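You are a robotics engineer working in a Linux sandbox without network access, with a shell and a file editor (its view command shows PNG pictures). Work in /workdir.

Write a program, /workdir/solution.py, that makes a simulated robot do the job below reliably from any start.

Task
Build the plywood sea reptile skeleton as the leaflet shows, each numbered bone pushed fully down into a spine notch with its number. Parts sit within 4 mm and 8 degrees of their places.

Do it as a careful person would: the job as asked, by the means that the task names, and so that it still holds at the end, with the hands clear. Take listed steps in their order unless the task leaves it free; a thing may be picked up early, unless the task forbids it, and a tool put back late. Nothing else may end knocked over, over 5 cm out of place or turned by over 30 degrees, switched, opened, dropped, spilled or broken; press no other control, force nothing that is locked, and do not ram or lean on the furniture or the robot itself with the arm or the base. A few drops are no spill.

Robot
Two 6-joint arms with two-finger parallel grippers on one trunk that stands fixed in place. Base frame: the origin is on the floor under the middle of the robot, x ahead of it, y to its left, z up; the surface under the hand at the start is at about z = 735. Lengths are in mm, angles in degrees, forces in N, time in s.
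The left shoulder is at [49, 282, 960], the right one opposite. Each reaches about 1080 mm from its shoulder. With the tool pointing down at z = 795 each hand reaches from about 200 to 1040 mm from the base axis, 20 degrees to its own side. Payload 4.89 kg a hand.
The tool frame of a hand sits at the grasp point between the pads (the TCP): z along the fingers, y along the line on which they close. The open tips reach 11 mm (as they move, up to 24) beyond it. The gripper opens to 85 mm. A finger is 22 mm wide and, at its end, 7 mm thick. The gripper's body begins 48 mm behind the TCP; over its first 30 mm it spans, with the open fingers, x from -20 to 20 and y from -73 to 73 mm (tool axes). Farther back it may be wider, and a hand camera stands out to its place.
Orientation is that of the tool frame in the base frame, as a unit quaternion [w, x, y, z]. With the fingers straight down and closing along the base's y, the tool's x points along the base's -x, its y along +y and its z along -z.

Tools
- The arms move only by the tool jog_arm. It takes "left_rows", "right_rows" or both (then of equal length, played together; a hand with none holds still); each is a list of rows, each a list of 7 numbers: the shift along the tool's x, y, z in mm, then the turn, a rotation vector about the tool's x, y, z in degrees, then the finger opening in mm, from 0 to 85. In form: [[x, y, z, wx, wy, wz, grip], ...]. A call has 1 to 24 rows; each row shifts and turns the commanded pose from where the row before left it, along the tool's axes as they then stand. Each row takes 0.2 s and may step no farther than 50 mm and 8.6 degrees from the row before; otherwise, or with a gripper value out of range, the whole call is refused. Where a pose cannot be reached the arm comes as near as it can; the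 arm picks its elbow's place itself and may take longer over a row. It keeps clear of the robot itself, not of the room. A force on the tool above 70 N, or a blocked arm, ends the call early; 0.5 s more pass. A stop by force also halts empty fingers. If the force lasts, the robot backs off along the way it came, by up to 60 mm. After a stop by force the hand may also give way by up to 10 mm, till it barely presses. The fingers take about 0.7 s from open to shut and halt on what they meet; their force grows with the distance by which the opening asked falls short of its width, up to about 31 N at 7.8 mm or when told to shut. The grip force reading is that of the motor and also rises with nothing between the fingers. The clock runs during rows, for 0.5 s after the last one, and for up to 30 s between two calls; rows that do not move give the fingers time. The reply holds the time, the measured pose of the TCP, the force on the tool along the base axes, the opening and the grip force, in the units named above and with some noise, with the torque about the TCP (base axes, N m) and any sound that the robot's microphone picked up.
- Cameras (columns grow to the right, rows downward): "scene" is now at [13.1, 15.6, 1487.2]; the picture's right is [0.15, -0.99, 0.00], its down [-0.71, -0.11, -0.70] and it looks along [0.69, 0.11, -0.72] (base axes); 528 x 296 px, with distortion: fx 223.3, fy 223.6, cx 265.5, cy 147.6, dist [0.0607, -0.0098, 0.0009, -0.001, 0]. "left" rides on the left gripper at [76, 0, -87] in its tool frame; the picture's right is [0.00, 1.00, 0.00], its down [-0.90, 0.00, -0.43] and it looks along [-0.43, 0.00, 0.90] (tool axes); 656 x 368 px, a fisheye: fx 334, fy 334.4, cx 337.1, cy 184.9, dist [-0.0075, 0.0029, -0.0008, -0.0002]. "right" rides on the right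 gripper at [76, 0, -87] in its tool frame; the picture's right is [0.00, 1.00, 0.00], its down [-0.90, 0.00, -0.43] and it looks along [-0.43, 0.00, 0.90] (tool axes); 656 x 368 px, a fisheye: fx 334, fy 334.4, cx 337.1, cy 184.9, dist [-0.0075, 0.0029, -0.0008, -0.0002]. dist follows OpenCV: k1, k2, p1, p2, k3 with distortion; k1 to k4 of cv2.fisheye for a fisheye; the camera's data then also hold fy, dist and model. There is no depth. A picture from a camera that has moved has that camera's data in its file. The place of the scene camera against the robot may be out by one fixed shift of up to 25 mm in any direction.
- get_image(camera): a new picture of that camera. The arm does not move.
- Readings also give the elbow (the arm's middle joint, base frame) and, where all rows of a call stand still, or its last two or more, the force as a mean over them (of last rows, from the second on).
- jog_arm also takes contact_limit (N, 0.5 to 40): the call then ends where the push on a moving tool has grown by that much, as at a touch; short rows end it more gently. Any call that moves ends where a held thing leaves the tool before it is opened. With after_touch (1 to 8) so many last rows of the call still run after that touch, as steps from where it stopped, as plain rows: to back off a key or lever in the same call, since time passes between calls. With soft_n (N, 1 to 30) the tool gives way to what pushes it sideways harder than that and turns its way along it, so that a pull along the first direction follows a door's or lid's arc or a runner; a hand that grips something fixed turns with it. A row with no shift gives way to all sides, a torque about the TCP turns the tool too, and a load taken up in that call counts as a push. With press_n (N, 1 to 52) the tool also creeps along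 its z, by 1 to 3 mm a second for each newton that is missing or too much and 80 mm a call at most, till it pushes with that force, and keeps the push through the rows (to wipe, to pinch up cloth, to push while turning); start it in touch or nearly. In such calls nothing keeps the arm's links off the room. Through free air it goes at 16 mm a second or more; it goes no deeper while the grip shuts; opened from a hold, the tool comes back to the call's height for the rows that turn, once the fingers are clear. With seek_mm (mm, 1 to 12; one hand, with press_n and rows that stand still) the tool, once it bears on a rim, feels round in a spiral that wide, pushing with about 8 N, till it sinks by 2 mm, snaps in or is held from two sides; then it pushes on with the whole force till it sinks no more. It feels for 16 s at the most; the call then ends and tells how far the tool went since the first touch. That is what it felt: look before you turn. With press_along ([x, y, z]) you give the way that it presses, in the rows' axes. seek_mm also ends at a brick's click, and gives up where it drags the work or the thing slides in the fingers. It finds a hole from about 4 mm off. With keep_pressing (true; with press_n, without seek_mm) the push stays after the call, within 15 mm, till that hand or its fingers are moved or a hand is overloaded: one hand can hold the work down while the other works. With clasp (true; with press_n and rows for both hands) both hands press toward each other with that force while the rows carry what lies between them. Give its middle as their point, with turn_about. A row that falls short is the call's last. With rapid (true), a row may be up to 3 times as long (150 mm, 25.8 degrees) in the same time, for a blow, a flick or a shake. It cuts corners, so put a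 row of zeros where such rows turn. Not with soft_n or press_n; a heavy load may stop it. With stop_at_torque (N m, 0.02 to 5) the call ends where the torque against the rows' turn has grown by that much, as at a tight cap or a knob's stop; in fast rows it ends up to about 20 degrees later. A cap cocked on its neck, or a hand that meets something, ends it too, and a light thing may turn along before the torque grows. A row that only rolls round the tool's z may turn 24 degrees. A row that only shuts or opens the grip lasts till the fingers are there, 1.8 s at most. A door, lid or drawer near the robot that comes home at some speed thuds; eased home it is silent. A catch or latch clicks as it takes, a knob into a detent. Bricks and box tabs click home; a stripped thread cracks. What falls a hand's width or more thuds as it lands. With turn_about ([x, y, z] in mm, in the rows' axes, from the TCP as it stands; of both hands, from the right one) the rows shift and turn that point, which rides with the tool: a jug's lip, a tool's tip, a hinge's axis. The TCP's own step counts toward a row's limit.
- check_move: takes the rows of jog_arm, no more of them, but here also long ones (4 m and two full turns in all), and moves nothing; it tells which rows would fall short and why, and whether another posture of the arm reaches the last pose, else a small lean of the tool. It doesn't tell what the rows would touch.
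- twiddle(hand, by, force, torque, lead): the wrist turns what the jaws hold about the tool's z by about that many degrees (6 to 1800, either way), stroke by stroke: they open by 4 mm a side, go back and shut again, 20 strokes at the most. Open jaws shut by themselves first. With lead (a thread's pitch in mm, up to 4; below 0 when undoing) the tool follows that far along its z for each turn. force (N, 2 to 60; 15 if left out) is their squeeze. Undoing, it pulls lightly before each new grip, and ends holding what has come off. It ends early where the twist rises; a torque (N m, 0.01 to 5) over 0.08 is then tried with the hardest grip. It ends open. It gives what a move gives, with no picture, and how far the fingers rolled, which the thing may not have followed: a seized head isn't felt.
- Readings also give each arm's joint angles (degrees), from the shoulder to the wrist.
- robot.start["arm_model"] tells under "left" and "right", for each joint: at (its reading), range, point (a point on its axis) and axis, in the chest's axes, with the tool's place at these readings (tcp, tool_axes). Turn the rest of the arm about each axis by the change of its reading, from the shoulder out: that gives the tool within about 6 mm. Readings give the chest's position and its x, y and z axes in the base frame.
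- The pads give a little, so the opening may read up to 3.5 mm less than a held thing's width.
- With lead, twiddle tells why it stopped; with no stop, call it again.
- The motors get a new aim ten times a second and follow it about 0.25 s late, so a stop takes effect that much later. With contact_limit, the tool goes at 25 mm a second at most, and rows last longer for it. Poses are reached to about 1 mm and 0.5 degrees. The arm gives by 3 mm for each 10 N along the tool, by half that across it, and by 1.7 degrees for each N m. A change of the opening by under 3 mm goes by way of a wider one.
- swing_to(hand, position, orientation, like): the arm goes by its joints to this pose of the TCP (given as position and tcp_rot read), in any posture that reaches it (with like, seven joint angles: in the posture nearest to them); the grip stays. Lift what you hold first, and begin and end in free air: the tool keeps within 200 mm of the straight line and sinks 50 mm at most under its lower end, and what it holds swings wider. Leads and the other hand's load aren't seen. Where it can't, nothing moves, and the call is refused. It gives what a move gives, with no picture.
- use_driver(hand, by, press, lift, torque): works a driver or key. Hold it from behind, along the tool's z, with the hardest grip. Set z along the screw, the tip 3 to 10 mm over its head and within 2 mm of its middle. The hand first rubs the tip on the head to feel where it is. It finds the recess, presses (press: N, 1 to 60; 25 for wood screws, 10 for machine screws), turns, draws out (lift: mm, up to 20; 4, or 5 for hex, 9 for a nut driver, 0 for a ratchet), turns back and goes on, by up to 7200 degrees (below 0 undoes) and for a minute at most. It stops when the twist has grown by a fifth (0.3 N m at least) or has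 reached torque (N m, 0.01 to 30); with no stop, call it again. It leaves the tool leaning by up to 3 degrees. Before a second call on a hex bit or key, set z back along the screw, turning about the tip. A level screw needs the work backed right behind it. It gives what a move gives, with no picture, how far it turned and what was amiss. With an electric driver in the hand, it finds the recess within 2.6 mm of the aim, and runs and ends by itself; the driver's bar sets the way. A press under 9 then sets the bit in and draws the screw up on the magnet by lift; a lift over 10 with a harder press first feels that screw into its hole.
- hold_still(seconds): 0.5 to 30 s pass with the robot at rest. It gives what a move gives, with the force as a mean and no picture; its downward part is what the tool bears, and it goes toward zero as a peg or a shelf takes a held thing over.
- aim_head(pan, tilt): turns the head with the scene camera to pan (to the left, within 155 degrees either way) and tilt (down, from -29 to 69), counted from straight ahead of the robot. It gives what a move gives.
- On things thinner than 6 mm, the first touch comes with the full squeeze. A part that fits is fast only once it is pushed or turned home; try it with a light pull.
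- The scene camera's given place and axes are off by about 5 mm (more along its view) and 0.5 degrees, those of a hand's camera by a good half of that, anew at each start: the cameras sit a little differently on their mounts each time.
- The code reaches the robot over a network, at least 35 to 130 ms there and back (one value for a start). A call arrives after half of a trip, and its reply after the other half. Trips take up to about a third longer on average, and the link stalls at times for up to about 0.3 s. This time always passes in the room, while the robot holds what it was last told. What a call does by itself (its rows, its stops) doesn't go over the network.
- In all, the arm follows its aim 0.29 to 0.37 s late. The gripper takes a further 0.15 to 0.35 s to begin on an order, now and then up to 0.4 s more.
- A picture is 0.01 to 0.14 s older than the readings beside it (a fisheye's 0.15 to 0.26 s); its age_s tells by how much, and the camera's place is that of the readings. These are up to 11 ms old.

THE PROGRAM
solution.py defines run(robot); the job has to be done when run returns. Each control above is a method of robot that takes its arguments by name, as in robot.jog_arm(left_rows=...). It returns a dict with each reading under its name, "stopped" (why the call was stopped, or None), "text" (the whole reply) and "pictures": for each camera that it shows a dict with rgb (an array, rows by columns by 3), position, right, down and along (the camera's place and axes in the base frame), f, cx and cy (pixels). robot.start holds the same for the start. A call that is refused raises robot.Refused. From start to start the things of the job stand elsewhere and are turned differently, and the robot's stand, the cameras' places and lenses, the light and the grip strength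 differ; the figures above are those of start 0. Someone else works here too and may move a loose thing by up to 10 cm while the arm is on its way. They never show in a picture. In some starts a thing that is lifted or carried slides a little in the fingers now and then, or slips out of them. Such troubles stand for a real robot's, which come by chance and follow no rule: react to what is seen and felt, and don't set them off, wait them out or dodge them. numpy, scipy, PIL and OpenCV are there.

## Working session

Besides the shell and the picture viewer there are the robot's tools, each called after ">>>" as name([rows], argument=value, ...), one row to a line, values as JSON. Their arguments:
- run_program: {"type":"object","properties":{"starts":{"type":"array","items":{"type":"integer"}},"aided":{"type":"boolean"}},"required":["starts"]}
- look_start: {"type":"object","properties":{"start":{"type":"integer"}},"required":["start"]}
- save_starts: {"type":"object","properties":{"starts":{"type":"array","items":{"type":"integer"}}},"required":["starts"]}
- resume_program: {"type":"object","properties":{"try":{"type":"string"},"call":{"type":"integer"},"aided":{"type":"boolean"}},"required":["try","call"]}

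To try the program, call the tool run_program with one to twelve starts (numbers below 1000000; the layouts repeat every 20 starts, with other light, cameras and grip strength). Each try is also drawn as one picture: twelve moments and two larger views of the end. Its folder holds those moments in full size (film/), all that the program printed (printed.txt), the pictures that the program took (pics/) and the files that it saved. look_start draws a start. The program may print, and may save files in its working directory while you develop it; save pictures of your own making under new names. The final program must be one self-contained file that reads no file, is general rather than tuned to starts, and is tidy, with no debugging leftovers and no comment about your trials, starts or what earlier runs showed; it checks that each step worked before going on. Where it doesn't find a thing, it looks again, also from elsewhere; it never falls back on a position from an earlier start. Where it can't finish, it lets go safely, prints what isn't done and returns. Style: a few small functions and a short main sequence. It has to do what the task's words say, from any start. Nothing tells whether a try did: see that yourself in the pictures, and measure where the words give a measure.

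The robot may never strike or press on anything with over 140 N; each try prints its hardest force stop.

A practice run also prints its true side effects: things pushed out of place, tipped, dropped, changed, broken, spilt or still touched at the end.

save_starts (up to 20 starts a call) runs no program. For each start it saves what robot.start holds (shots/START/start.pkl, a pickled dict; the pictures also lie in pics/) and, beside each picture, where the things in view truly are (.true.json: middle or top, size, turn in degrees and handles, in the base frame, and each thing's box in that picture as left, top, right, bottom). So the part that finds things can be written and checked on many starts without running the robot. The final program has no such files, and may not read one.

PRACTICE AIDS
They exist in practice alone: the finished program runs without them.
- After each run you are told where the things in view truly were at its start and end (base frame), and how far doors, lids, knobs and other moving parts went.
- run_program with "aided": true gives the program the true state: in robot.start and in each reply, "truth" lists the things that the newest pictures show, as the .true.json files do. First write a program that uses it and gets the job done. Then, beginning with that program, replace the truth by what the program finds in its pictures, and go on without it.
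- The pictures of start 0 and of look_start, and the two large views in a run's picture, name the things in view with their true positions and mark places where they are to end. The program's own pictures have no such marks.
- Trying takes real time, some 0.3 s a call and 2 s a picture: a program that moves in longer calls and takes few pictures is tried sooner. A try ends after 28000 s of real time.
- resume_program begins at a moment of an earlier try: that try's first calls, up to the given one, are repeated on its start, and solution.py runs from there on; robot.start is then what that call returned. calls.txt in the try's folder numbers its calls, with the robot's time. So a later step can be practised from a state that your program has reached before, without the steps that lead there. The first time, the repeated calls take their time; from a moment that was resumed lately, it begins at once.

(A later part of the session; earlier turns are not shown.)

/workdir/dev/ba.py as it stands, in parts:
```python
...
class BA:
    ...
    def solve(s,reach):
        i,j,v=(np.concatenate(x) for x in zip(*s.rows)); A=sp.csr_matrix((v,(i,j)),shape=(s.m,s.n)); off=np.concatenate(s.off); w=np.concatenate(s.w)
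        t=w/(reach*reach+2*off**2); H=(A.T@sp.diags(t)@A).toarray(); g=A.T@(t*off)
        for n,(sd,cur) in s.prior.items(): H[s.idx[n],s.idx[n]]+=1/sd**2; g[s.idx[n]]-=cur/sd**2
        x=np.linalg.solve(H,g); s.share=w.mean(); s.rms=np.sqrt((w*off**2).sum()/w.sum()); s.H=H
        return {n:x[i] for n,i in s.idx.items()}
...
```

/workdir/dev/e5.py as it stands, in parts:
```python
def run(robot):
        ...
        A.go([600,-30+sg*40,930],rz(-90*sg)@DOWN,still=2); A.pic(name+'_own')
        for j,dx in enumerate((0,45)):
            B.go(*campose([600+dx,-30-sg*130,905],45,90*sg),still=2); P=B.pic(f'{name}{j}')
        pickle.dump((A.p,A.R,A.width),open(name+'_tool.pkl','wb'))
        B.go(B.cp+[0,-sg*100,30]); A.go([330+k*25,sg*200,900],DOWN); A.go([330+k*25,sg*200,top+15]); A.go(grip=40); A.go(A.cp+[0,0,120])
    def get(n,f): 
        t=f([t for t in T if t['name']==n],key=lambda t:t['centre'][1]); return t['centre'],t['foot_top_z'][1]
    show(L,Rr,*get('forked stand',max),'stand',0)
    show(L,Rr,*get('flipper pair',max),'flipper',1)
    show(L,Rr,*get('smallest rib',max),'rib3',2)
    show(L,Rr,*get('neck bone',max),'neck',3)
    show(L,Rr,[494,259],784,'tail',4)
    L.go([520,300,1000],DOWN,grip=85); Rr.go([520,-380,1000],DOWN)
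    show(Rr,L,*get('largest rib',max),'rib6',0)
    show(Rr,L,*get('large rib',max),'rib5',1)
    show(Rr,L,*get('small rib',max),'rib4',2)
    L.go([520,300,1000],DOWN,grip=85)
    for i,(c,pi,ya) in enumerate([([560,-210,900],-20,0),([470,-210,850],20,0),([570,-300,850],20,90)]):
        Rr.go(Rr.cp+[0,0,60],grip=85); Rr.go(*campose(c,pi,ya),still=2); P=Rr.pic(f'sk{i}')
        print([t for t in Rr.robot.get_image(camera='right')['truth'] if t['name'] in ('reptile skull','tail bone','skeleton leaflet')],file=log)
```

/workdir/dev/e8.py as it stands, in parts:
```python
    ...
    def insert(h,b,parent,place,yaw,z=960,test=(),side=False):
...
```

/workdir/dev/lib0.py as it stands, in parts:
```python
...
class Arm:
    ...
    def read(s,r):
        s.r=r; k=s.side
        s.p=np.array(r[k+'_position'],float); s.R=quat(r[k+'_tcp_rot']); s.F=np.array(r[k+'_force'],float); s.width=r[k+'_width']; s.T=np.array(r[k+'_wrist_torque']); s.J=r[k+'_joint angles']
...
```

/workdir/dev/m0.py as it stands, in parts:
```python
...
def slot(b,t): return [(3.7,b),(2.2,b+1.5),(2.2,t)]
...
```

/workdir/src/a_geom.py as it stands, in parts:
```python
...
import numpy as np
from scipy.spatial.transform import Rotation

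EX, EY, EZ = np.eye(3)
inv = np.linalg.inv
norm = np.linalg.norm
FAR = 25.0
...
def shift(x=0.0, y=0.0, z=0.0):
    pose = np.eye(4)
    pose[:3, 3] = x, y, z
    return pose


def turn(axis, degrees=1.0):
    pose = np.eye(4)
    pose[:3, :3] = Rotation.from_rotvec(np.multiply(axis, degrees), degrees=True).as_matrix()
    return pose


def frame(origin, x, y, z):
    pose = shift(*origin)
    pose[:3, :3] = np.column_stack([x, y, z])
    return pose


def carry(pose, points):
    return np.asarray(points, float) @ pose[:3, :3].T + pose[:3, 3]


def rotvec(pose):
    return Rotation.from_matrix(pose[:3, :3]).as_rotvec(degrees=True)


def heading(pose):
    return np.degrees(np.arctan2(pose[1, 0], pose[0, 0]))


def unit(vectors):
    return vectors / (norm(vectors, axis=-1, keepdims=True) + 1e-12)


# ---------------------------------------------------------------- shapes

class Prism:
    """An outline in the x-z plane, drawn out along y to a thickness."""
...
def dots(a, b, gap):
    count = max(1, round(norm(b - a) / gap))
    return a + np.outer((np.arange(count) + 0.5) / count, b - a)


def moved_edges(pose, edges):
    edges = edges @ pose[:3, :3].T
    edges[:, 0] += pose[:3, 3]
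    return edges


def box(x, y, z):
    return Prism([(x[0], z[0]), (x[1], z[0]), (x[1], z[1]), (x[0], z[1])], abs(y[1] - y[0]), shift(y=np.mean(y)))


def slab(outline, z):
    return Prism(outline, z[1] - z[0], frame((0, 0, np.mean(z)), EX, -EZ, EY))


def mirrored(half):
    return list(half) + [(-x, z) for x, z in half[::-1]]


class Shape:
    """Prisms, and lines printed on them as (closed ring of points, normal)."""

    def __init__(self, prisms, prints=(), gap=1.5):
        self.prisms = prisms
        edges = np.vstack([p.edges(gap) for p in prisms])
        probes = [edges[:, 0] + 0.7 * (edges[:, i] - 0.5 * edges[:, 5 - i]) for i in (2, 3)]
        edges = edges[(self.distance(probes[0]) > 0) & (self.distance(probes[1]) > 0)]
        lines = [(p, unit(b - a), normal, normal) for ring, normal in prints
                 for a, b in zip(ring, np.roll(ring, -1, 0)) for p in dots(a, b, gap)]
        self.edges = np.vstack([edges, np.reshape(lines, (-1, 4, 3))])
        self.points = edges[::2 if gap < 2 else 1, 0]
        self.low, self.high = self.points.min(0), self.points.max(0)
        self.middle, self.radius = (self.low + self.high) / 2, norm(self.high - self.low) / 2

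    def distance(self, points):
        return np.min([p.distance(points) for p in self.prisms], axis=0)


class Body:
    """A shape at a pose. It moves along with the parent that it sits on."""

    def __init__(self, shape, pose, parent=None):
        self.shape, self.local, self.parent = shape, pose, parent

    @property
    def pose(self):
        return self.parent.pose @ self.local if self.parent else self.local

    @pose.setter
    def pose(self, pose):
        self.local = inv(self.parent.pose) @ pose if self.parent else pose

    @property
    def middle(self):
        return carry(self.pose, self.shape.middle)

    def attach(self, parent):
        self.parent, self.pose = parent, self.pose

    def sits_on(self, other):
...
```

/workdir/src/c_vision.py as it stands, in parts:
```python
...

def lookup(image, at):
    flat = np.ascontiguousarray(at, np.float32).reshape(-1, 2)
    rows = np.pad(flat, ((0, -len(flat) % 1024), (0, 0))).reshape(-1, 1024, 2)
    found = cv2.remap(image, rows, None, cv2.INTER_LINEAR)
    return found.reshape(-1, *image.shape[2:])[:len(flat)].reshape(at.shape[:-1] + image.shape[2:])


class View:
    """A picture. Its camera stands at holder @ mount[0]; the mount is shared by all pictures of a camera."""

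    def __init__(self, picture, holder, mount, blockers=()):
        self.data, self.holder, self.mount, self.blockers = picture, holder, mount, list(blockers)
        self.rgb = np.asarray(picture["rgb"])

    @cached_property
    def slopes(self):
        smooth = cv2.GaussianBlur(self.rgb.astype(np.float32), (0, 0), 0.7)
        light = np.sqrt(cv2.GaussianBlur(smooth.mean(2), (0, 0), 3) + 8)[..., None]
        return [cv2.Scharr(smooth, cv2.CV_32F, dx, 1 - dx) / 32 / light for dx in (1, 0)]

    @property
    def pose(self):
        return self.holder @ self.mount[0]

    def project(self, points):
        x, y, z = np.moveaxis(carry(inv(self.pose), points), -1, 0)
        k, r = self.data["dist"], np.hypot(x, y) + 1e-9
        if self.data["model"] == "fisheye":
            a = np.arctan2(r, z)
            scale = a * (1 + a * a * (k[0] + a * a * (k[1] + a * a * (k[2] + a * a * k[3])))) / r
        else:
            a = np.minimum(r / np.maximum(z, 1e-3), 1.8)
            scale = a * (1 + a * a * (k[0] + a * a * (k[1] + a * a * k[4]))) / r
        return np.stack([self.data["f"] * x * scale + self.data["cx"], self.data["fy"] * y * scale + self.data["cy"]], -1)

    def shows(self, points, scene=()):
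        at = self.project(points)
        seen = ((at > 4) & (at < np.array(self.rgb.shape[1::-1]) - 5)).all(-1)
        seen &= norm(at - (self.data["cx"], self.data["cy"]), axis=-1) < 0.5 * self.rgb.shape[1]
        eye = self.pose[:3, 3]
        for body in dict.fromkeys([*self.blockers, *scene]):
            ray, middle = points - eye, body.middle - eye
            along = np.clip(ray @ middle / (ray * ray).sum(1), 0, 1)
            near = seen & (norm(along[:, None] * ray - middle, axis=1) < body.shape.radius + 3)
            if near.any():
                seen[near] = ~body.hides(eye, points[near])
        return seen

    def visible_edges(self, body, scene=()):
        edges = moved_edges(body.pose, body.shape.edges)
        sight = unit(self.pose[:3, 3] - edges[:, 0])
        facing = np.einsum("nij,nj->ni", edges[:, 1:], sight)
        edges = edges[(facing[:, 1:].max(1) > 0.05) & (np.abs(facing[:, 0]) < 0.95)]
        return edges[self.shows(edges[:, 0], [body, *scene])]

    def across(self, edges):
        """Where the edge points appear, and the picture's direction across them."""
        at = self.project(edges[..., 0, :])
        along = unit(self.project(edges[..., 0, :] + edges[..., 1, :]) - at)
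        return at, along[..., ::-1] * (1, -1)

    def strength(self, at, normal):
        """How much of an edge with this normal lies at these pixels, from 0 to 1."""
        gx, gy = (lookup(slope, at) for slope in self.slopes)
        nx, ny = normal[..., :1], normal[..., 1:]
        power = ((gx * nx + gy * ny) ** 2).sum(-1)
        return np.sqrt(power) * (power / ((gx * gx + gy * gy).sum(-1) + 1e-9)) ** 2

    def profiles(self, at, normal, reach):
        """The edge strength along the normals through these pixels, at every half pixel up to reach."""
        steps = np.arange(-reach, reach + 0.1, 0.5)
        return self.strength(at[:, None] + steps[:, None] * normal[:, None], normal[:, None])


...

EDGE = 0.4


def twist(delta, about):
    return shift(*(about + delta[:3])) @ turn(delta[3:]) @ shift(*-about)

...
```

```bash
cd /workdir
python3 - <<'E'
s=open('src/a_geom.py').read()
s=s.replace('''from scipy.spatial.transform import Rotation
''','''from scipy.ndimage import distance_transform_edt
from scipy.spatial import cKDTree
from scipy.spatial.transform import Rotation
''')
a=s.index('def carry('); b=s.index('def rotvec')
s=s[:a]+'''def frames(origins, x, y):
    """A stack of poses with these origins and x axes, their y axes as near y as can be."""
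    poses = np.tile(np.eye(4), (len(origins), 1, 1))
    x, z = unit(x), unit(np.cross(x, y))
    poses[:, :3] = np.stack(np.broadcast_arrays(x, np.cross(z, x), z, origins), -1)
    return poses


def twist(step, about=np.eye(4)):
    """The motion by six numbers: a shift along and a turn about the axes of a pose."""
    return about @ shift(*step[:3]) @ turn(step[3:]) @ inv(about)


def carry(pose, points):
    """Points moved by a pose, or by each of a stack of poses."""
    points = np.asarray(points, float)
    return points @ np.swapaxes(pose[..., :3, :3], -1, -2) + (pose[..., None, :3, 3] if points.ndim > 1 else pose[..., :3, 3])


'''+s[b:]
a=s.index('def heading'); b=s.index('def unit')
s=s[:a]+'''def lean(poses):
    """How far a tool is tilted from pointing straight down."""
    return np.degrees(np.arccos(np.clip(-poses[..., 2, 2], -1, 1)))


'''+s[b:]
s=s.replace('''# ---------------------------------------------------------------- shapes
''','''def random_search(score, spread):
    """The step, of about this spread, that score(steps, stage) rates highest."""
    random, mean, scatter = np.random.default_rng(0), np.zeros(len(spread)), np.eye(len(spread))
    for stage in range(8):
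        trials = random.multivariate_normal(mean, scatter, 1200)
        elite = trials[np.argsort(0.003 * (trials ** 2).sum(1) - score(trials * spread, stage))[:40]]
        mean, scatter = elite[:10].mean(0), 1.5 * np.cov(elite.T) + 1e-3 * np.eye(len(spread))
    return mean * spread


# ---------------------------------------------------------------- shapes
''')
s=s.replace('''def mirrored(half):''','''def tube(radius, start, end):
    around = np.linspace(0, 2 * np.pi, 10, endpoint=False)
    along = np.subtract(end, start, dtype=float)
    middle = frames([np.add(start, end) / 2], np.cross(along, (1, 2, 3)), along)[0]
    return Prism(radius * np.column_stack([np.cos(around), np.sin(around)]), norm(along), middle)


def mirrored(half):''')
a=s.index('class Shape:')
s=s[:a]+'''class Shape:
    """Prisms, and lines printed on them as (closed ring of points, normal)."""

    def __init__(self, prisms, prints=(), gap=1.5):
        self.prisms = prisms
        edges = np.vstack([p.edges(gap) for p in prisms])
        corners = np.vstack([carry(p.pose, np.insert(p.outline, 1, s * p.half, axis=1)) for p in prisms for s in (1, -1)])
        self.low, self.high = corners.min(0), corners.max(0)
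        self.middle, self.radius = (self.low + self.high) / 2, norm(self.high - self.low) / 2
        probes = [edges[:, 0] + 0.7 * (edges[:, i] - 0.5 * edges[:, 5 - i]) for i in (2, 3)]
        edges = edges[(self.distance(probes[0]) > 0) & (self.distance(probes[1]) > 0)]
        lines = [(p, unit(b - a), normal, normal) for ring, normal in prints
                 for a, b in zip(ring, np.roll(ring, -1, 0)) for p in dots(a, b, gap)]
        self.edges = np.vstack([edges, np.reshape(lines, (-1, 4, 3))])
        self.points = np.vstack([edges[::2 if gap < 2 else 1, 0], corners])

    def near(self, points, margin):
        return ((points > self.low - margin) & (points < self.high + margin)).all(-1)

    def distance(self, points):
        """How far these points lie outside the shape, up to FAR."""
        found, near = np.full(points.shape[:-1], FAR), self.near(points, FAR)
        if near.any():
            found[near] = np.minimum(np.min([p.distance(points[near]) for p in self.prisms], axis=0), FAR)
        return found


class Body:
    """A shape at a pose. It moves along with the parent that it sits on."""

    def __init__(self, shape, pose, parent=None):
        self.shape, self.local, self.parent = shape, pose, parent

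    @property
    def pose(self):
        return self.parent.pose @ self.local if self.parent else self.local

    @pose.setter
    def pose(self, pose):
        self.local = inv(self.parent.pose) @ pose if self.parent else pose

    @property
    def middle(self):
        return carry(self.pose, self.shape.middle)

    def attach(self, parent):
        self.parent, self.pose = parent, self.pose

    def sits_on(self, other):
        return self is other or bool(self.parent) and self.parent.sits_on(other)

    def distance(self, points):
        return self.shape.distance(carry(inv(self.pose), points))

    def hides(self, eye, points):
        back = inv(self.pose)
        eye, points = carry(back, eye), carry(back, points)
        return np.any([p.hides(eye, points) for p in self.shape.prisms], axis=0)


def gaps(shape, poses, bodies):
    """For each pose of a shape: its gap to the nearest of the bodies, up to FAR."""
    poses = np.reshape(poses, (-1, 4, 4))
    least = np.full(len(poses), FAR)
    for body in bodies:
        there = inv(body.pose) @ poses
        back = inv(there)
        near = (body.shape.near(carry(there, shape.middle), shape.radius + FAR)
                & shape.near(carry(back, body.shape.middle), body.shape.radius + FAR))
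        if near.any():
            least[near] = np.min([least[near], body.shape.distance(carry(there[near], shape.points)).min(1),
                                  shape.distance(carry(back[near], body.shape.points)).min(1)], axis=0)
    return least
'''
open('src/a_geom.py','w').write(s)
E
cat > src/b_kit.py <<'E'


# ---------------------------------------------------------------- the kit (x across a part, y through it, z up)

DOWN = frame((0, 0, 0), -EX, EY, -EZ)
ACROSS = turn(EZ, 90)
FLIP = turn(EZ, 180)
PAD_SPOTS = ((0, 9, 1), (6, 5, 2), (-6, 5, 2), (0, 2.8, 2), (9, 2.5, 2.5), (-9, 2.5, 2.5))  # aside, from the tip, cost


def tip_reach(opening):
    return np.interp(opening, [0, 22, 40, 60, 85], [24, 24, 22.4, 18.8, 10.7])


class Kind:
    """A kind of part: its shape, the tool's poses for a firm grip and the width held so.

    gates are the heights over its seat at which it must line up with an opening as it goes in."""

    def __init__(self, name, shape, firm, span, gates, number=None):
        self.name, self.shape, self.firm, self.span, self.gates, self.number = name, shape, firm, span, gates, number

    def pinches(self):
        """Where two fingers can hold it, by the faces or by facing edges: middle, axis, width and cost."""
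        prism = self.shape.prisms[0]
        rim = np.array([edge for edge in prism.edges(6) if edge[2] @ EY > 0.9 and abs(edge[1] @ EY) < 0.1])
        points, normals = rim[:, 0] * (1, 0, 1), rim[:, 3]
        for point, normal in zip(points, normals):
            if prism.distance(point - 4 * normal) < 0:
                yield point - 4 * normal, EY, 2 * prism.half, 0
            ray = point - np.outer(np.arange(5, 68, 0.5), normal)
            end = ray[(prism.distance(ray) > 0).argmax()]
            facing = -normal @ normals[norm(points - end, axis=1).argmin()]
            if facing > 0.92 and norm(end - point) > 5.2 and normal @ (1, 0, 0.01) > 0:
                yield (point + end) / 2, normal, norm(end - point), 20 * (1 - facing)

    @cached_property
    def grips(self):
        """Arrays of the tool's pose in the part's frame, the width held and the cost. Firm grips cost less than 1."""
        found = [(pose @ flip, self.span, k / 10) for k, pose in enumerate(self.firm) for flip in (np.eye(4), FLIP)]
        rolls = [turn(EY, angle) @ flip for angle in range(0, 360, 15) for flip in (np.eye(4), FLIP)]
        for middle, axis, span, cost in self.pinches() if self.gates else ():
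            start = frames([middle], np.cross(axis, EZ if axis is EY else EY), axis)[0]
            cost += norm(middle - self.shape.middle) / 60
            for aside, depth, weak in PAD_SPOTS:
                found += [(pose, span, cost + weak) for pose in start @ rolls @ shift(aside, 0, depth - tip_reach(span))]
        return [np.array(column) for column in zip(*found)]


def plate(outline):
    return Shape([Prism(outline, 4)])


def top_grip(x, z):
    """The tool's pose for holding a part by its faces from above, the finger tips at this point."""
    return shift(x, 0, z + 24) @ DOWN


def bone(number, name, top, flank):
    """A tab on top, a flank on each side, and between them a slot. The slot ends at z = 0, 28 mm under the top."""
    mouth = flank[-1][1]
    half = [(4, top), (7, top - 3), (7, top - 16), *flank, (3.7, mouth), (2.2, mouth + 2), (2.2, top - 28)]
    return Kind(name, plate(np.subtract(mirrored(half), (0, top - 28))), [ACROSS @ top_grip(0, 14.5)], 14,
                (top - 28 - mouth + 9, 9), number)


def oval(x, y, z, wide, high):
    around = np.linspace(0, 2 * np.pi, 14, endpoint=False)
    return np.column_stack([x + wide * np.cos(around), np.full(14, y), z + high * np.sin(around)]), np.sign(y) * EY


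def plinth_shape():
    corners = ((90, 35), (-90, 35), (-90, -35), (90, -35))
    rim = [(x + 20 * np.cos(a), y + 20 * np.sin(a))
           for k, (x, y) in enumerate(corners) for a in np.radians(np.linspace(0, 90, 7) + 90 * k)]
    walls = [wall for x in SOCKETS for s in (1, -1) for wall in (
        box((x + s * 4.25, x + s * 9), (-22.2, 22.2), (13, 25)), box((x - 9, x + 9), (s * 22.2, s * 28), (13, 25)))]
    return Shape([slab(rim, (0, 13))] + walls, gap=2)


def spine_outline():
    outline = [(208, 66), (208, 87), (206, 89), (194, 89), (192, 86.5), (192, 74)]
    for _, x, floor, slope in NOTCHES:
        fore, aft = floor + 9 + slope, floor + 9 - slope
        outline += [(x + 3.7, fore), (x + 2.2, fore - 2), (x + 2.2, floor), (x - 2.2, floor), (x - 2.2, aft - 2), (x - 3.7, aft)]
    outline += [(-160, 26.6), (-190.4, 17.9), (-194.3, 12.7), (-142.7, 3.2), (-99.3, 0)]
    for x in SOCKETS:
        outline += [(x - 3.7, 0), (x - 2.2, 2), (x - 2.2, 6), (x + 2.2, 6), (x + 2.2, 2), (x + 3.7, 0)]
    return outline + [(85, 0), (203, 60.4)]


def rails(kind):
    """The pairs of rails that a part stands between on the tray."""
    spans = ((-86, -55), (54, 85)) if kind is SPINE else ((kind.shape.low[0] - 1.2, kind.shape.high[0] + 1.2),)
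    return Shape([box(span, (s * 2.7, s * 7.25), (0, 10.3)) for span in spans for s in (1, -1)], gap=2.5)


SOCKETS = (-55, 55)
NOTCHES = [  # number, place along the spine, height of the floor, rise of the rim
    (1, 164.3, 56, 1.4), (1, 140.3, 45.4, 1.4), (1, 116.3, 35, 1.6), (2, 90, 27, 0.6), (3, 66, 24.2, 0), (4, 44, 25.2, 0),
    (5, 22, 26.2, 0), (6, 0, 27, 0), (5, -22, 26, 0), (4, -44, 24.9, 0), (3, -66, 23.8, 0.2), (2, -90, 22, 0.4),
    (7, -118, 19.8, 0.3), (7, -144, 18.3, 0.2)]
NECK = bone(1, "neck bone", 43, [(12, 19), (22, 13), (23, 5.7), (16, 0)])
FLIPPERS = bone(2, "flipper pair", 68, [(20, 47), (36, 38), (60, 31), (78, 16.4), (86, 0), (74, 0), (62, 2.3), (44, 12.4),
                                        (30, 27), (12, 30), (9, 25)])
RIB3 = bone(3, "rib 3", 62, [(10.5, 43.2), (21.7, 33.5), (27.7, 23), (30, 10), (25, 0), (19, 0), (22, 10), (18.6, 23),
                             (11.6, 31.1), (9, 32.6), (9, 19)])
RIB4 = bone(4, "rib 4", 71, [(13.5, 50.8), (26.5, 41), (34.1, 28.2), (37, 13), (32, 0), (26, 0), (29, 13), (24.5, 29.8),
                             (14.6, 39.8), (9, 41.3), (9, 28)])
RIB5 = bone(5, "rib 5", 80, [(18.7, 57.8), (32, 47.5), (40.6, 33.2), (44, 16), (39, 0), (33, 0), (36, 15.6), (30.5, 35.6),
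                             (18.2, 47.9), (9, 50.2), (9, 37)])
RIB6 = bone(6, "rib 6", 89, [(22.3, 65.7), (36.9, 54.4), (47.2, 37.9), (51, 18.8), (46, 0), (40, 0), (43, 18.4), (36.6, 41.2),
                             (21.1, 56.5), (9, 58.1), (9, 46)])
TAIL = bone(7, "tail bone", 40, [(14, 12), (14, 0)])
STAND = Kind("stand", plate(mirrored([(2.2, 94), (2.2, 101), (3.7, 103), (11, 103), (11, 45), (20, 22.3), (20, 1.6), (18.5, 0)])),
             [ACROSS @ top_grip(0, 77)], 22, (12,))
SPINE = Kind("spine", plate(spine_outline()), [top_grip(x, z) for x, z in ((11, 14), (-20, 14), (82, 14), (-85, 11))], 4, (15, 6))
SKULL = Kind("skull", Shape([Prism([(-18, 0), (-21.5, 12), (-15, 25), (7, 26), (22, 17), (41, 12), (42.5, 4.5), (30, 0)], 12)],
                            [oval(x, y, 17.3, 5.5, high) for x, high in ((-6.5, 3), (10, 4.7)) for y in (-6, 6)]),
             [top_grip(0, 9)], 12, (14,))
PLINTH = Kind("plinth", plinth_shape(), [shift(x) @ ACROSS @ top_grip(0, 14.5) for x in SOCKETS], 18, ())

TABLE_LEVEL = 735
FELT = np.array([(-276.7, -427.8, 0), (26.7, -427.8, 0), (26.7, 427.8, 0), (-276.7, 427.8, 0)])
TRAY = Shape([slab([(-284.3, -439), (34.3, -439), (34.3, 439), (-284.3, 439)], (-9.5, 0))], [(FELT, EZ)], gap=4)
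TABLE = Shape([slab([(-900, -1100), (500, -1100), (500, 1100), (-900, 1100)], (-60, -9))], gap=100)
LEAFLET = Shape([Prism([(-4, 0), (97, 283), (110, 283), (190, 0)], 428)], gap=10)
PAGE_FOOT = np.array([(0, -210, 0), (36, -210, 100), (36, 210, 100), (0, 210, 0)])
RACK = [  # the tray's holders in the leaflet's order: what stands in each, and where
    (STAND, 0, 300), (STAND, 0, 385), (SPINE, 0, 0), (RIB5, 0, -280), (RIB5, -125, -385), (RIB6, -60, -275), (RIB3, -190, -390),
    (RIB3, -190, 385), (RIB4, -125, -290), (RIB4, -60, -385), (FLIPPERS, -130, 340), (FLIPPERS, -65, 340), (TAIL, -250, -385),
    (TAIL, -250, 300), (NECK, -250, -300), (NECK, -190, 290), (NECK, -250, 385)]


def seats(kind):
    """The poses that a part may have on the part that bears it."""
    if kind is SKULL:
        return [shift(200, 0, 75)]
    if kind is PLINTH:
        places = [shift(-212) @ ACROSS]
    elif kind is STAND:
        places = [shift(x, 0, 13) @ ACROSS for x in SOCKETS]
    elif kind is SPINE:
        places = [shift(z=101)]
    else:
        places = [shift(x, 0, floor) @ ACROSS for number, x, floor, _ in NOTCHES if number == kind.number]
    return [place @ flip for place in places for flip in (np.eye(4), FLIP)]


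class Part(Body):
    """A part of the kit. It is lost while its pose is only a guess, and placed once it was seen on its seat."""

    def __init__(self, kind, pose, lost=False):
        super().__init__(kind.shape, pose)
        self.kind, self.lost, self.placed, self.tries = kind, lost, False, 0
E
python3 - <<'E'
s=open('/workdir/src/c_vision.py').read()
a=s.index('class View')
s=s[:a].replace("def lookup","EDGE = 0.4\nSURE = 0.5\n\n\ndef lookup")+'''class View:
    """A picture. Its camera stands at holder @ mount[0]; the mount is shared by all pictures of a camera."""

    def __init__(self, picture, holder, mount, blockers=()):
        self.data, self.holder, self.mount, self.blockers = picture, holder, mount, list(blockers)
        self.rgb = np.asarray(picture["rgb"])

    @cached_property
    def slopes(self):
        smooth = cv2.GaussianBlur(self.rgb.astype(np.float32), (0, 0), 0.7)
        light = np.sqrt(cv2.GaussianBlur(smooth.mean(2), (0, 0), 3) + 8)[..., None]
        return [cv2.Scharr(smooth, cv2.CV_32F, dx, 1 - dx) / 32 / light for dx in (1, 0)]

    @property
    def pose(self):
        return self.holder @ self.mount[0]

    def project(self, points):
        x, y, z = np.moveaxis(carry(inv(self.pose), points), -1, 0)
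        k, r = self.data["dist"], np.hypot(x, y) + 1e-9
        a = np.arctan2(r, z)
        scale = a * (1 + a * a * (k[0] + a * a * (k[1] + a * a * (k[2] + a * a * k[3])))) / r
        return np.stack([self.data["f"] * x * scale + self.data["cx"], self.data["fy"] * y * scale + self.data["cy"]], -1)

    def shows(self, points, scene=()):
        at = self.project(points)
        seen = ((at > 4) & (at < np.array(self.rgb.shape[1::-1]) - 5)).all(-1)
        seen &= norm(at - (self.data["cx"], self.data["cy"]), axis=-1) < 0.5 * self.rgb.shape[1]
        eye = self.pose[:3, 3]
        ray = points - eye
        for body in dict.fromkeys([*self.blockers, *scene]):
            middle = body.middle - eye
            along = np.clip(ray @ middle / (ray * ray).sum(1), 0, 1)
            near = seen & (norm(along[:, None] * ray - middle, axis=1) < body.shape.radius + 3)
            if near.any():
                seen[near] = ~body.hides(eye, points[near])
        return seen

    def visible_edges(self, body, scene=()):
        edges = moved_edges(body.pose, body.shape.edges)
        sight = unit(self.pose[:3, 3] - edges[:, 0])
        facing = np.einsum("nij,nj->ni", edges[:, 1:], sight)
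        edges = edges[(facing[:, 1:].max(1) > 0.05) & (np.abs(facing[:, 0]) < 0.95)]
        return edges[self.shows(edges[:, 0], [body, *scene])]

    def across(self, edges):
        """Where the edge points appear, and the picture's direction across them."""
        at = self.project(edges[:, 0])
        return at, unit(self.project(edges[:, 0] + edges[:, 1]) - at)[:, ::-1] * (1, -1)

    def sensitivity(self, points, normal):
        """Pixels across an edge for each mm that a point moves along x, y and z."""
        at = self.project(points)
        return np.column_stack([((self.project(points + 0.1 * e) - at) * normal).sum(1) * 10 for e in np.eye(3)])

    def peaks(self, at, normal, reach):
        """At each half pixel along the normals: how clear an edge peaks there (0 to 1), and its exact offset."""
        steps = np.arange(-reach - 0.5, reach + 0.6, 0.5)
        gx, gy = (lookup(slope, at[:, None] + steps[:, None] * normal[:, None]) for slope in self.slopes)
        power = ((gx * normal[:, None, :1] + gy * normal[:, None, 1:]) ** 2).sum(-1)
        strength = np.sqrt(power) * (power / ((gx * gx + gy * gy).sum(-1) + 1e-9)) ** 2
        left, mid, right = strength[:, :-2], strength[:, 1:-1], strength[:, 2:]
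        between = np.clip((right - left) / np.maximum(2 * mid - left - right, 1e-6), -1, 1)
        return ((mid > left) & (mid >= right)) * mid ** 2 / (mid ** 2 + EDGE ** 2), steps[1:-1] + between / 4


def motion_rows(pull, points, about):
    pull = pull @ about[:3, :3]
    return np.hstack([pull, np.radians(np.cross(carry(inv(about), points), pull))])


def coarse_step(rows, clear, spread):
    """The step that puts most edge points near peaks. rows turn a step into pixel offsets."""
    every = len(rows) // 900 + 1
    rows, clear = rows[::every], clear[::every]

    def score(steps, stage):
        blur = max(2.5 - 0.3 * stage, 1)
        near = np.max([np.exp(-0.125 * (k / blur) ** 2) * np.roll(clear, k, axis=1) for k in range(-12, 13)], axis=0)
        index = np.clip(np.round(2 * steps @ rows.T).astype(int) + near.shape[1] // 2, 0, near.shape[1] - 1)
        return near[np.arange(len(rows)), index].mean(1)

    return random_search(score, spread)


def fit(views, group, leeway, scene=(), about=None, mount_leeway=0.0):
    """Moves the first body of a rigid group (and the camera's mount) till its edges lie on those of the pictures.

    leeway is how far it may be off along and about its own axes, or those of about.
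    Returns the share of its edges that match."""
    body, spread = group[0], np.maximum(np.concatenate([leeway, np.broadcast_to(mount_leeway, 6)]), 1e-4)
    about, total = body.pose @ shift(*body.shape.middle) if about is None else about, np.zeros(12)
    for stage, reach in enumerate((25, 2, 1.5, 1.2, 1, 1, 1)):
        if stage < 2:
            pairs = [(view, np.vstack([view.visible_edges(member, [*scene, *group]) for member in group])) for view in views]
            pairs = [(view, moved_edges(inv(body.pose), edges)) for view, edges in pairs if len(edges) > 8]
            if not pairs:
                return 0.0
        found = []
        for view, local in pairs:
            edges = moved_edges(body.pose, local)
            at, normal = view.across(edges)
            pull = view.sensitivity(edges[:, 0], normal)
            rows = np.hstack([motion_rows(pull, edges[:, 0], about), -motion_rows(pull, edges[:, 0], view.pose)])
            found.append((rows, *view.peaks(at, normal, max(reach, 4))))
        rows, clear, offset = map(np.vstack, zip(*found))
        weight = clear * np.exp(-0.5 * (offset / reach) ** 2)
        offset, weight = offset[np.arange(len(rows)), weight.argmax(1)], weight.max(1)
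        trust = weight / (reach * reach + 2 * offset ** 2)
        step = coarse_step(rows, clear, spread) if stage == 0 else np.linalg.solve(
            np.diag(spread ** -2) + rows.T @ (rows * trust[:, None]), rows.T @ (offset * trust) - total / spread ** 2)
        total += step
        body.pose = twist(step[:6], about) @ body.pose
        if np.any(mount_leeway):
            views[0].mount[0] = views[0].mount[0] @ twist(step[6:])
    return weight.mean()


def find_patch(views, corners, coloured, guess, spread):
    """The pose of a flat rectangle of one colour. It is sought along x, along y and about z from the guess."""
    u, v = np.random.default_rng(0).uniform(-0.12, 1.12, (2, 500, 1))
    points = corners[0] + u * (corners[1] - corners[0]) + v * (corners[3] - corners[0])
    inside = np.where((np.abs(u - 0.5) < 0.5) & (np.abs(v - 0.5) < 0.5), 1, -1)[:, 0]
    votes = [(np.where(coloured(*np.moveaxis(view.rgb + 8.0, 2, 0)), 1, -1) * (view.rgb.max(2) > 35)).astype(np.float32)
             for view in views]

    def poses(steps):
        angle = np.radians(steps[:, 2:])
        return guess @ frames(steps * (1, 1, 0), np.cos(angle) * EX + np.sin(angle) * EY, EY)

    def score(steps, _):
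        moved = carry(poses(steps), points)
        return sum(lookup(vote, view.project(moved)) @ inside for view, vote in zip(views, votes)) / len(points)

    return poses(random_search(score, np.array(spread))[None])[0]


# ---------------------------------------------------------------- finding a part wherever it lies

def strange_edges(view, scene):
    """For each pixel: how far off the nearest edge is that the scene doesn't explain, and that edge's normal."""
    gx, gy = view.slopes
    xx, xy, yy = (gx * gx).sum(2), (gx * gy).sum(2), (gy * gy).sum(2)
    angle, power = np.arctan2(2 * xy, xx - yy) / 2, np.sqrt(xx + yy)
    normal, pixels = np.dstack([np.cos(angle), np.sin(angle)]), np.dstack(np.indices(power.shape)[::-1])
    ridge = (power > 0.8 * EDGE) & (power >= lookup(power, pixels + normal)) & (power > lookup(power, pixels - normal))
    known = np.zeros(power.shape, np.uint8)
    for body in scene:
        edges = view.visible_edges(body, scene)
        ends = np.stack([view.project(edges[:, 0] + s * edges[:, 1]) for s in (-2, 2)], 1)
        cv2.polylines(known, list(np.round(ends * 4).astype(np.int32)), False, 1, 2, shift=2)
    distance, nearest = distance_transform_edt(~ridge | (known > 0), return_indices=True)
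    return distance.astype(np.float32), normal[tuple(nearest)]


def edge_cloud(views, scene, low, high):
    """The points in a box at which strange edges of several pictures meet: position, tangent and certainty."""
    maps = [strange_edges(view, scene) for view in views]
    directions = unit(np.random.default_rng(0).normal(size=(400, 3))).astype(np.float32)
    layer, cloud = np.mgrid[low[0]:high[0]:2, low[1]:high[1]:2, 0:1].reshape(3, -1).T, [np.zeros((0, 7))]
    for z in np.arange(low[2], high[2], 2):
        points, hits = layer + z * EZ, []
        for view, (distance, _) in zip(views, maps):
            reach = 0.4 + 1.2 * view.data["f"] / norm(points - view.pose[:3, 3], axis=1)
            hits.append(lookup(FAR - distance, view.project(points)) > FAR - reach)
        chosen = np.sum(hits, axis=0) >= 3
        chosen[chosen] = np.min([body.distance(points[chosen]) for body in scene], axis=0) > 1.5
        if not chosen.any():
            continue
        points, seen = points[chosen], np.array([view.shows(points[chosen], scene) for view in views])
        planes = np.stack([unit(view.sensitivity(points, lookup(normal, view.project(points))))
                           for view, (_, normal) in zip(views, maps)], 1).astype(np.float32)
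        hits = (np.array(hits)[:, chosen] & seen).T
        support = sum(hit[:, None] * np.exp(-(plane @ directions.T / 0.15) ** 2) for hit, plane in zip(hits.T, planes.swapaxes(0, 1)))
        weight = hits * np.exp(-(np.einsum("nvi,ni->nv", planes, directions[support.argmax(1)]) / 0.2) ** 2)
        spreads, axes = np.linalg.eigh(np.einsum("nv,nvi,nvj->nij", weight, planes, planes))
        certainty = (weight.sum(1) - 1.5) / np.maximum(seen.sum(0) - 1, 4)
        cloud.append(np.column_stack([points, axes[..., 0], certainty])[(certainty > 0.25) & (spreads[:, 1] > 0.08)])
    return np.vstack(cloud)


def pair_frames(edges, first, second):
    """For pairs of edge points: a frame that the pair fixes, and numbers that describe the pair in that frame."""
    line = edges[second, :3] - edges[first, :3]
    a, b = (edges[k, 3:6] * np.sign((edges[k, 3:6] * line).sum(1, keepdims=True) + 1e-9) for k in (first, second))
    poses = frames(edges[first, :3] + line / 2, line, a)
    a, b = (np.einsum("ni,nij->nj", tangent, poses[:, :3, :3]) for tangent in (a, b))
    useful = (a[:, 1] > 0.5) & (a[:, 0] > 0.05) & (norm(line, axis=1) > 12)
    return poses[useful], np.column_stack([norm(line, axis=1), 14 * a[:, :2], 14 * b])[useful]


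def likely_poses(shape, cloud, scene):
    """Distinct poses that put many of the shape's edges on the cloud and keep it out of the scene, best first."""
    random, model, tree = np.random.default_rng(0), shape.edges[:, :2].reshape(-1, 6), cKDTree(cloud[:, :3])
    firsts = random.choice(len(cloud), 4000, p=cloud[:, 6] ** 3 / (cloud[:, 6] ** 3).sum())
    seconds = [random.choice(near) for near in tree.query_ball_point(cloud[firsts, :3], min(1.6 * shape.radius, 150))]
    there, wanted = pair_frames(cloud, firsts, np.array(seconds))
    here, known = pair_frames(model, *random.integers(len(model), size=(2, 60000)))
    poses = (there[:, None] @ inv(here)[cKDTree(known).query(wanted, 24)[1]]).reshape(-1, 4, 4)
    for count, keep in ((12, 6000), (50, 1200), (200, 500)):
        sample = model[random.choice(len(model), count)]
        distance, nearest = tree.query(carry(poses, sample[:, :3]), distance_upper_bound=5)
        match = np.vstack([cloud, np.zeros(7)])[nearest]
        parallel = (sample[:, 3:] @ poses[:, :3, :3].swapaxes(1, 2) * match[..., 3:6]).sum(-1) ** 4
        score = (np.sqrt(match[..., 6]) * parallel * np.exp(-(distance / 3) ** 2)).mean(1)
        poses = poses[np.argsort(-score)[:keep]]
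    taken = []
    for pose in poses:
        points = carry(pose, shape.points)
        if all(other.query(points)[0].mean() > 2 for other in taken) and -5 < gaps(shape, pose, scene)[0] < 6:
            taken.append(cKDTree(points))
            yield pose
'''
open('/workdir/src/c_vision.py','w').write(s)
E
```

```text
(no output)
```

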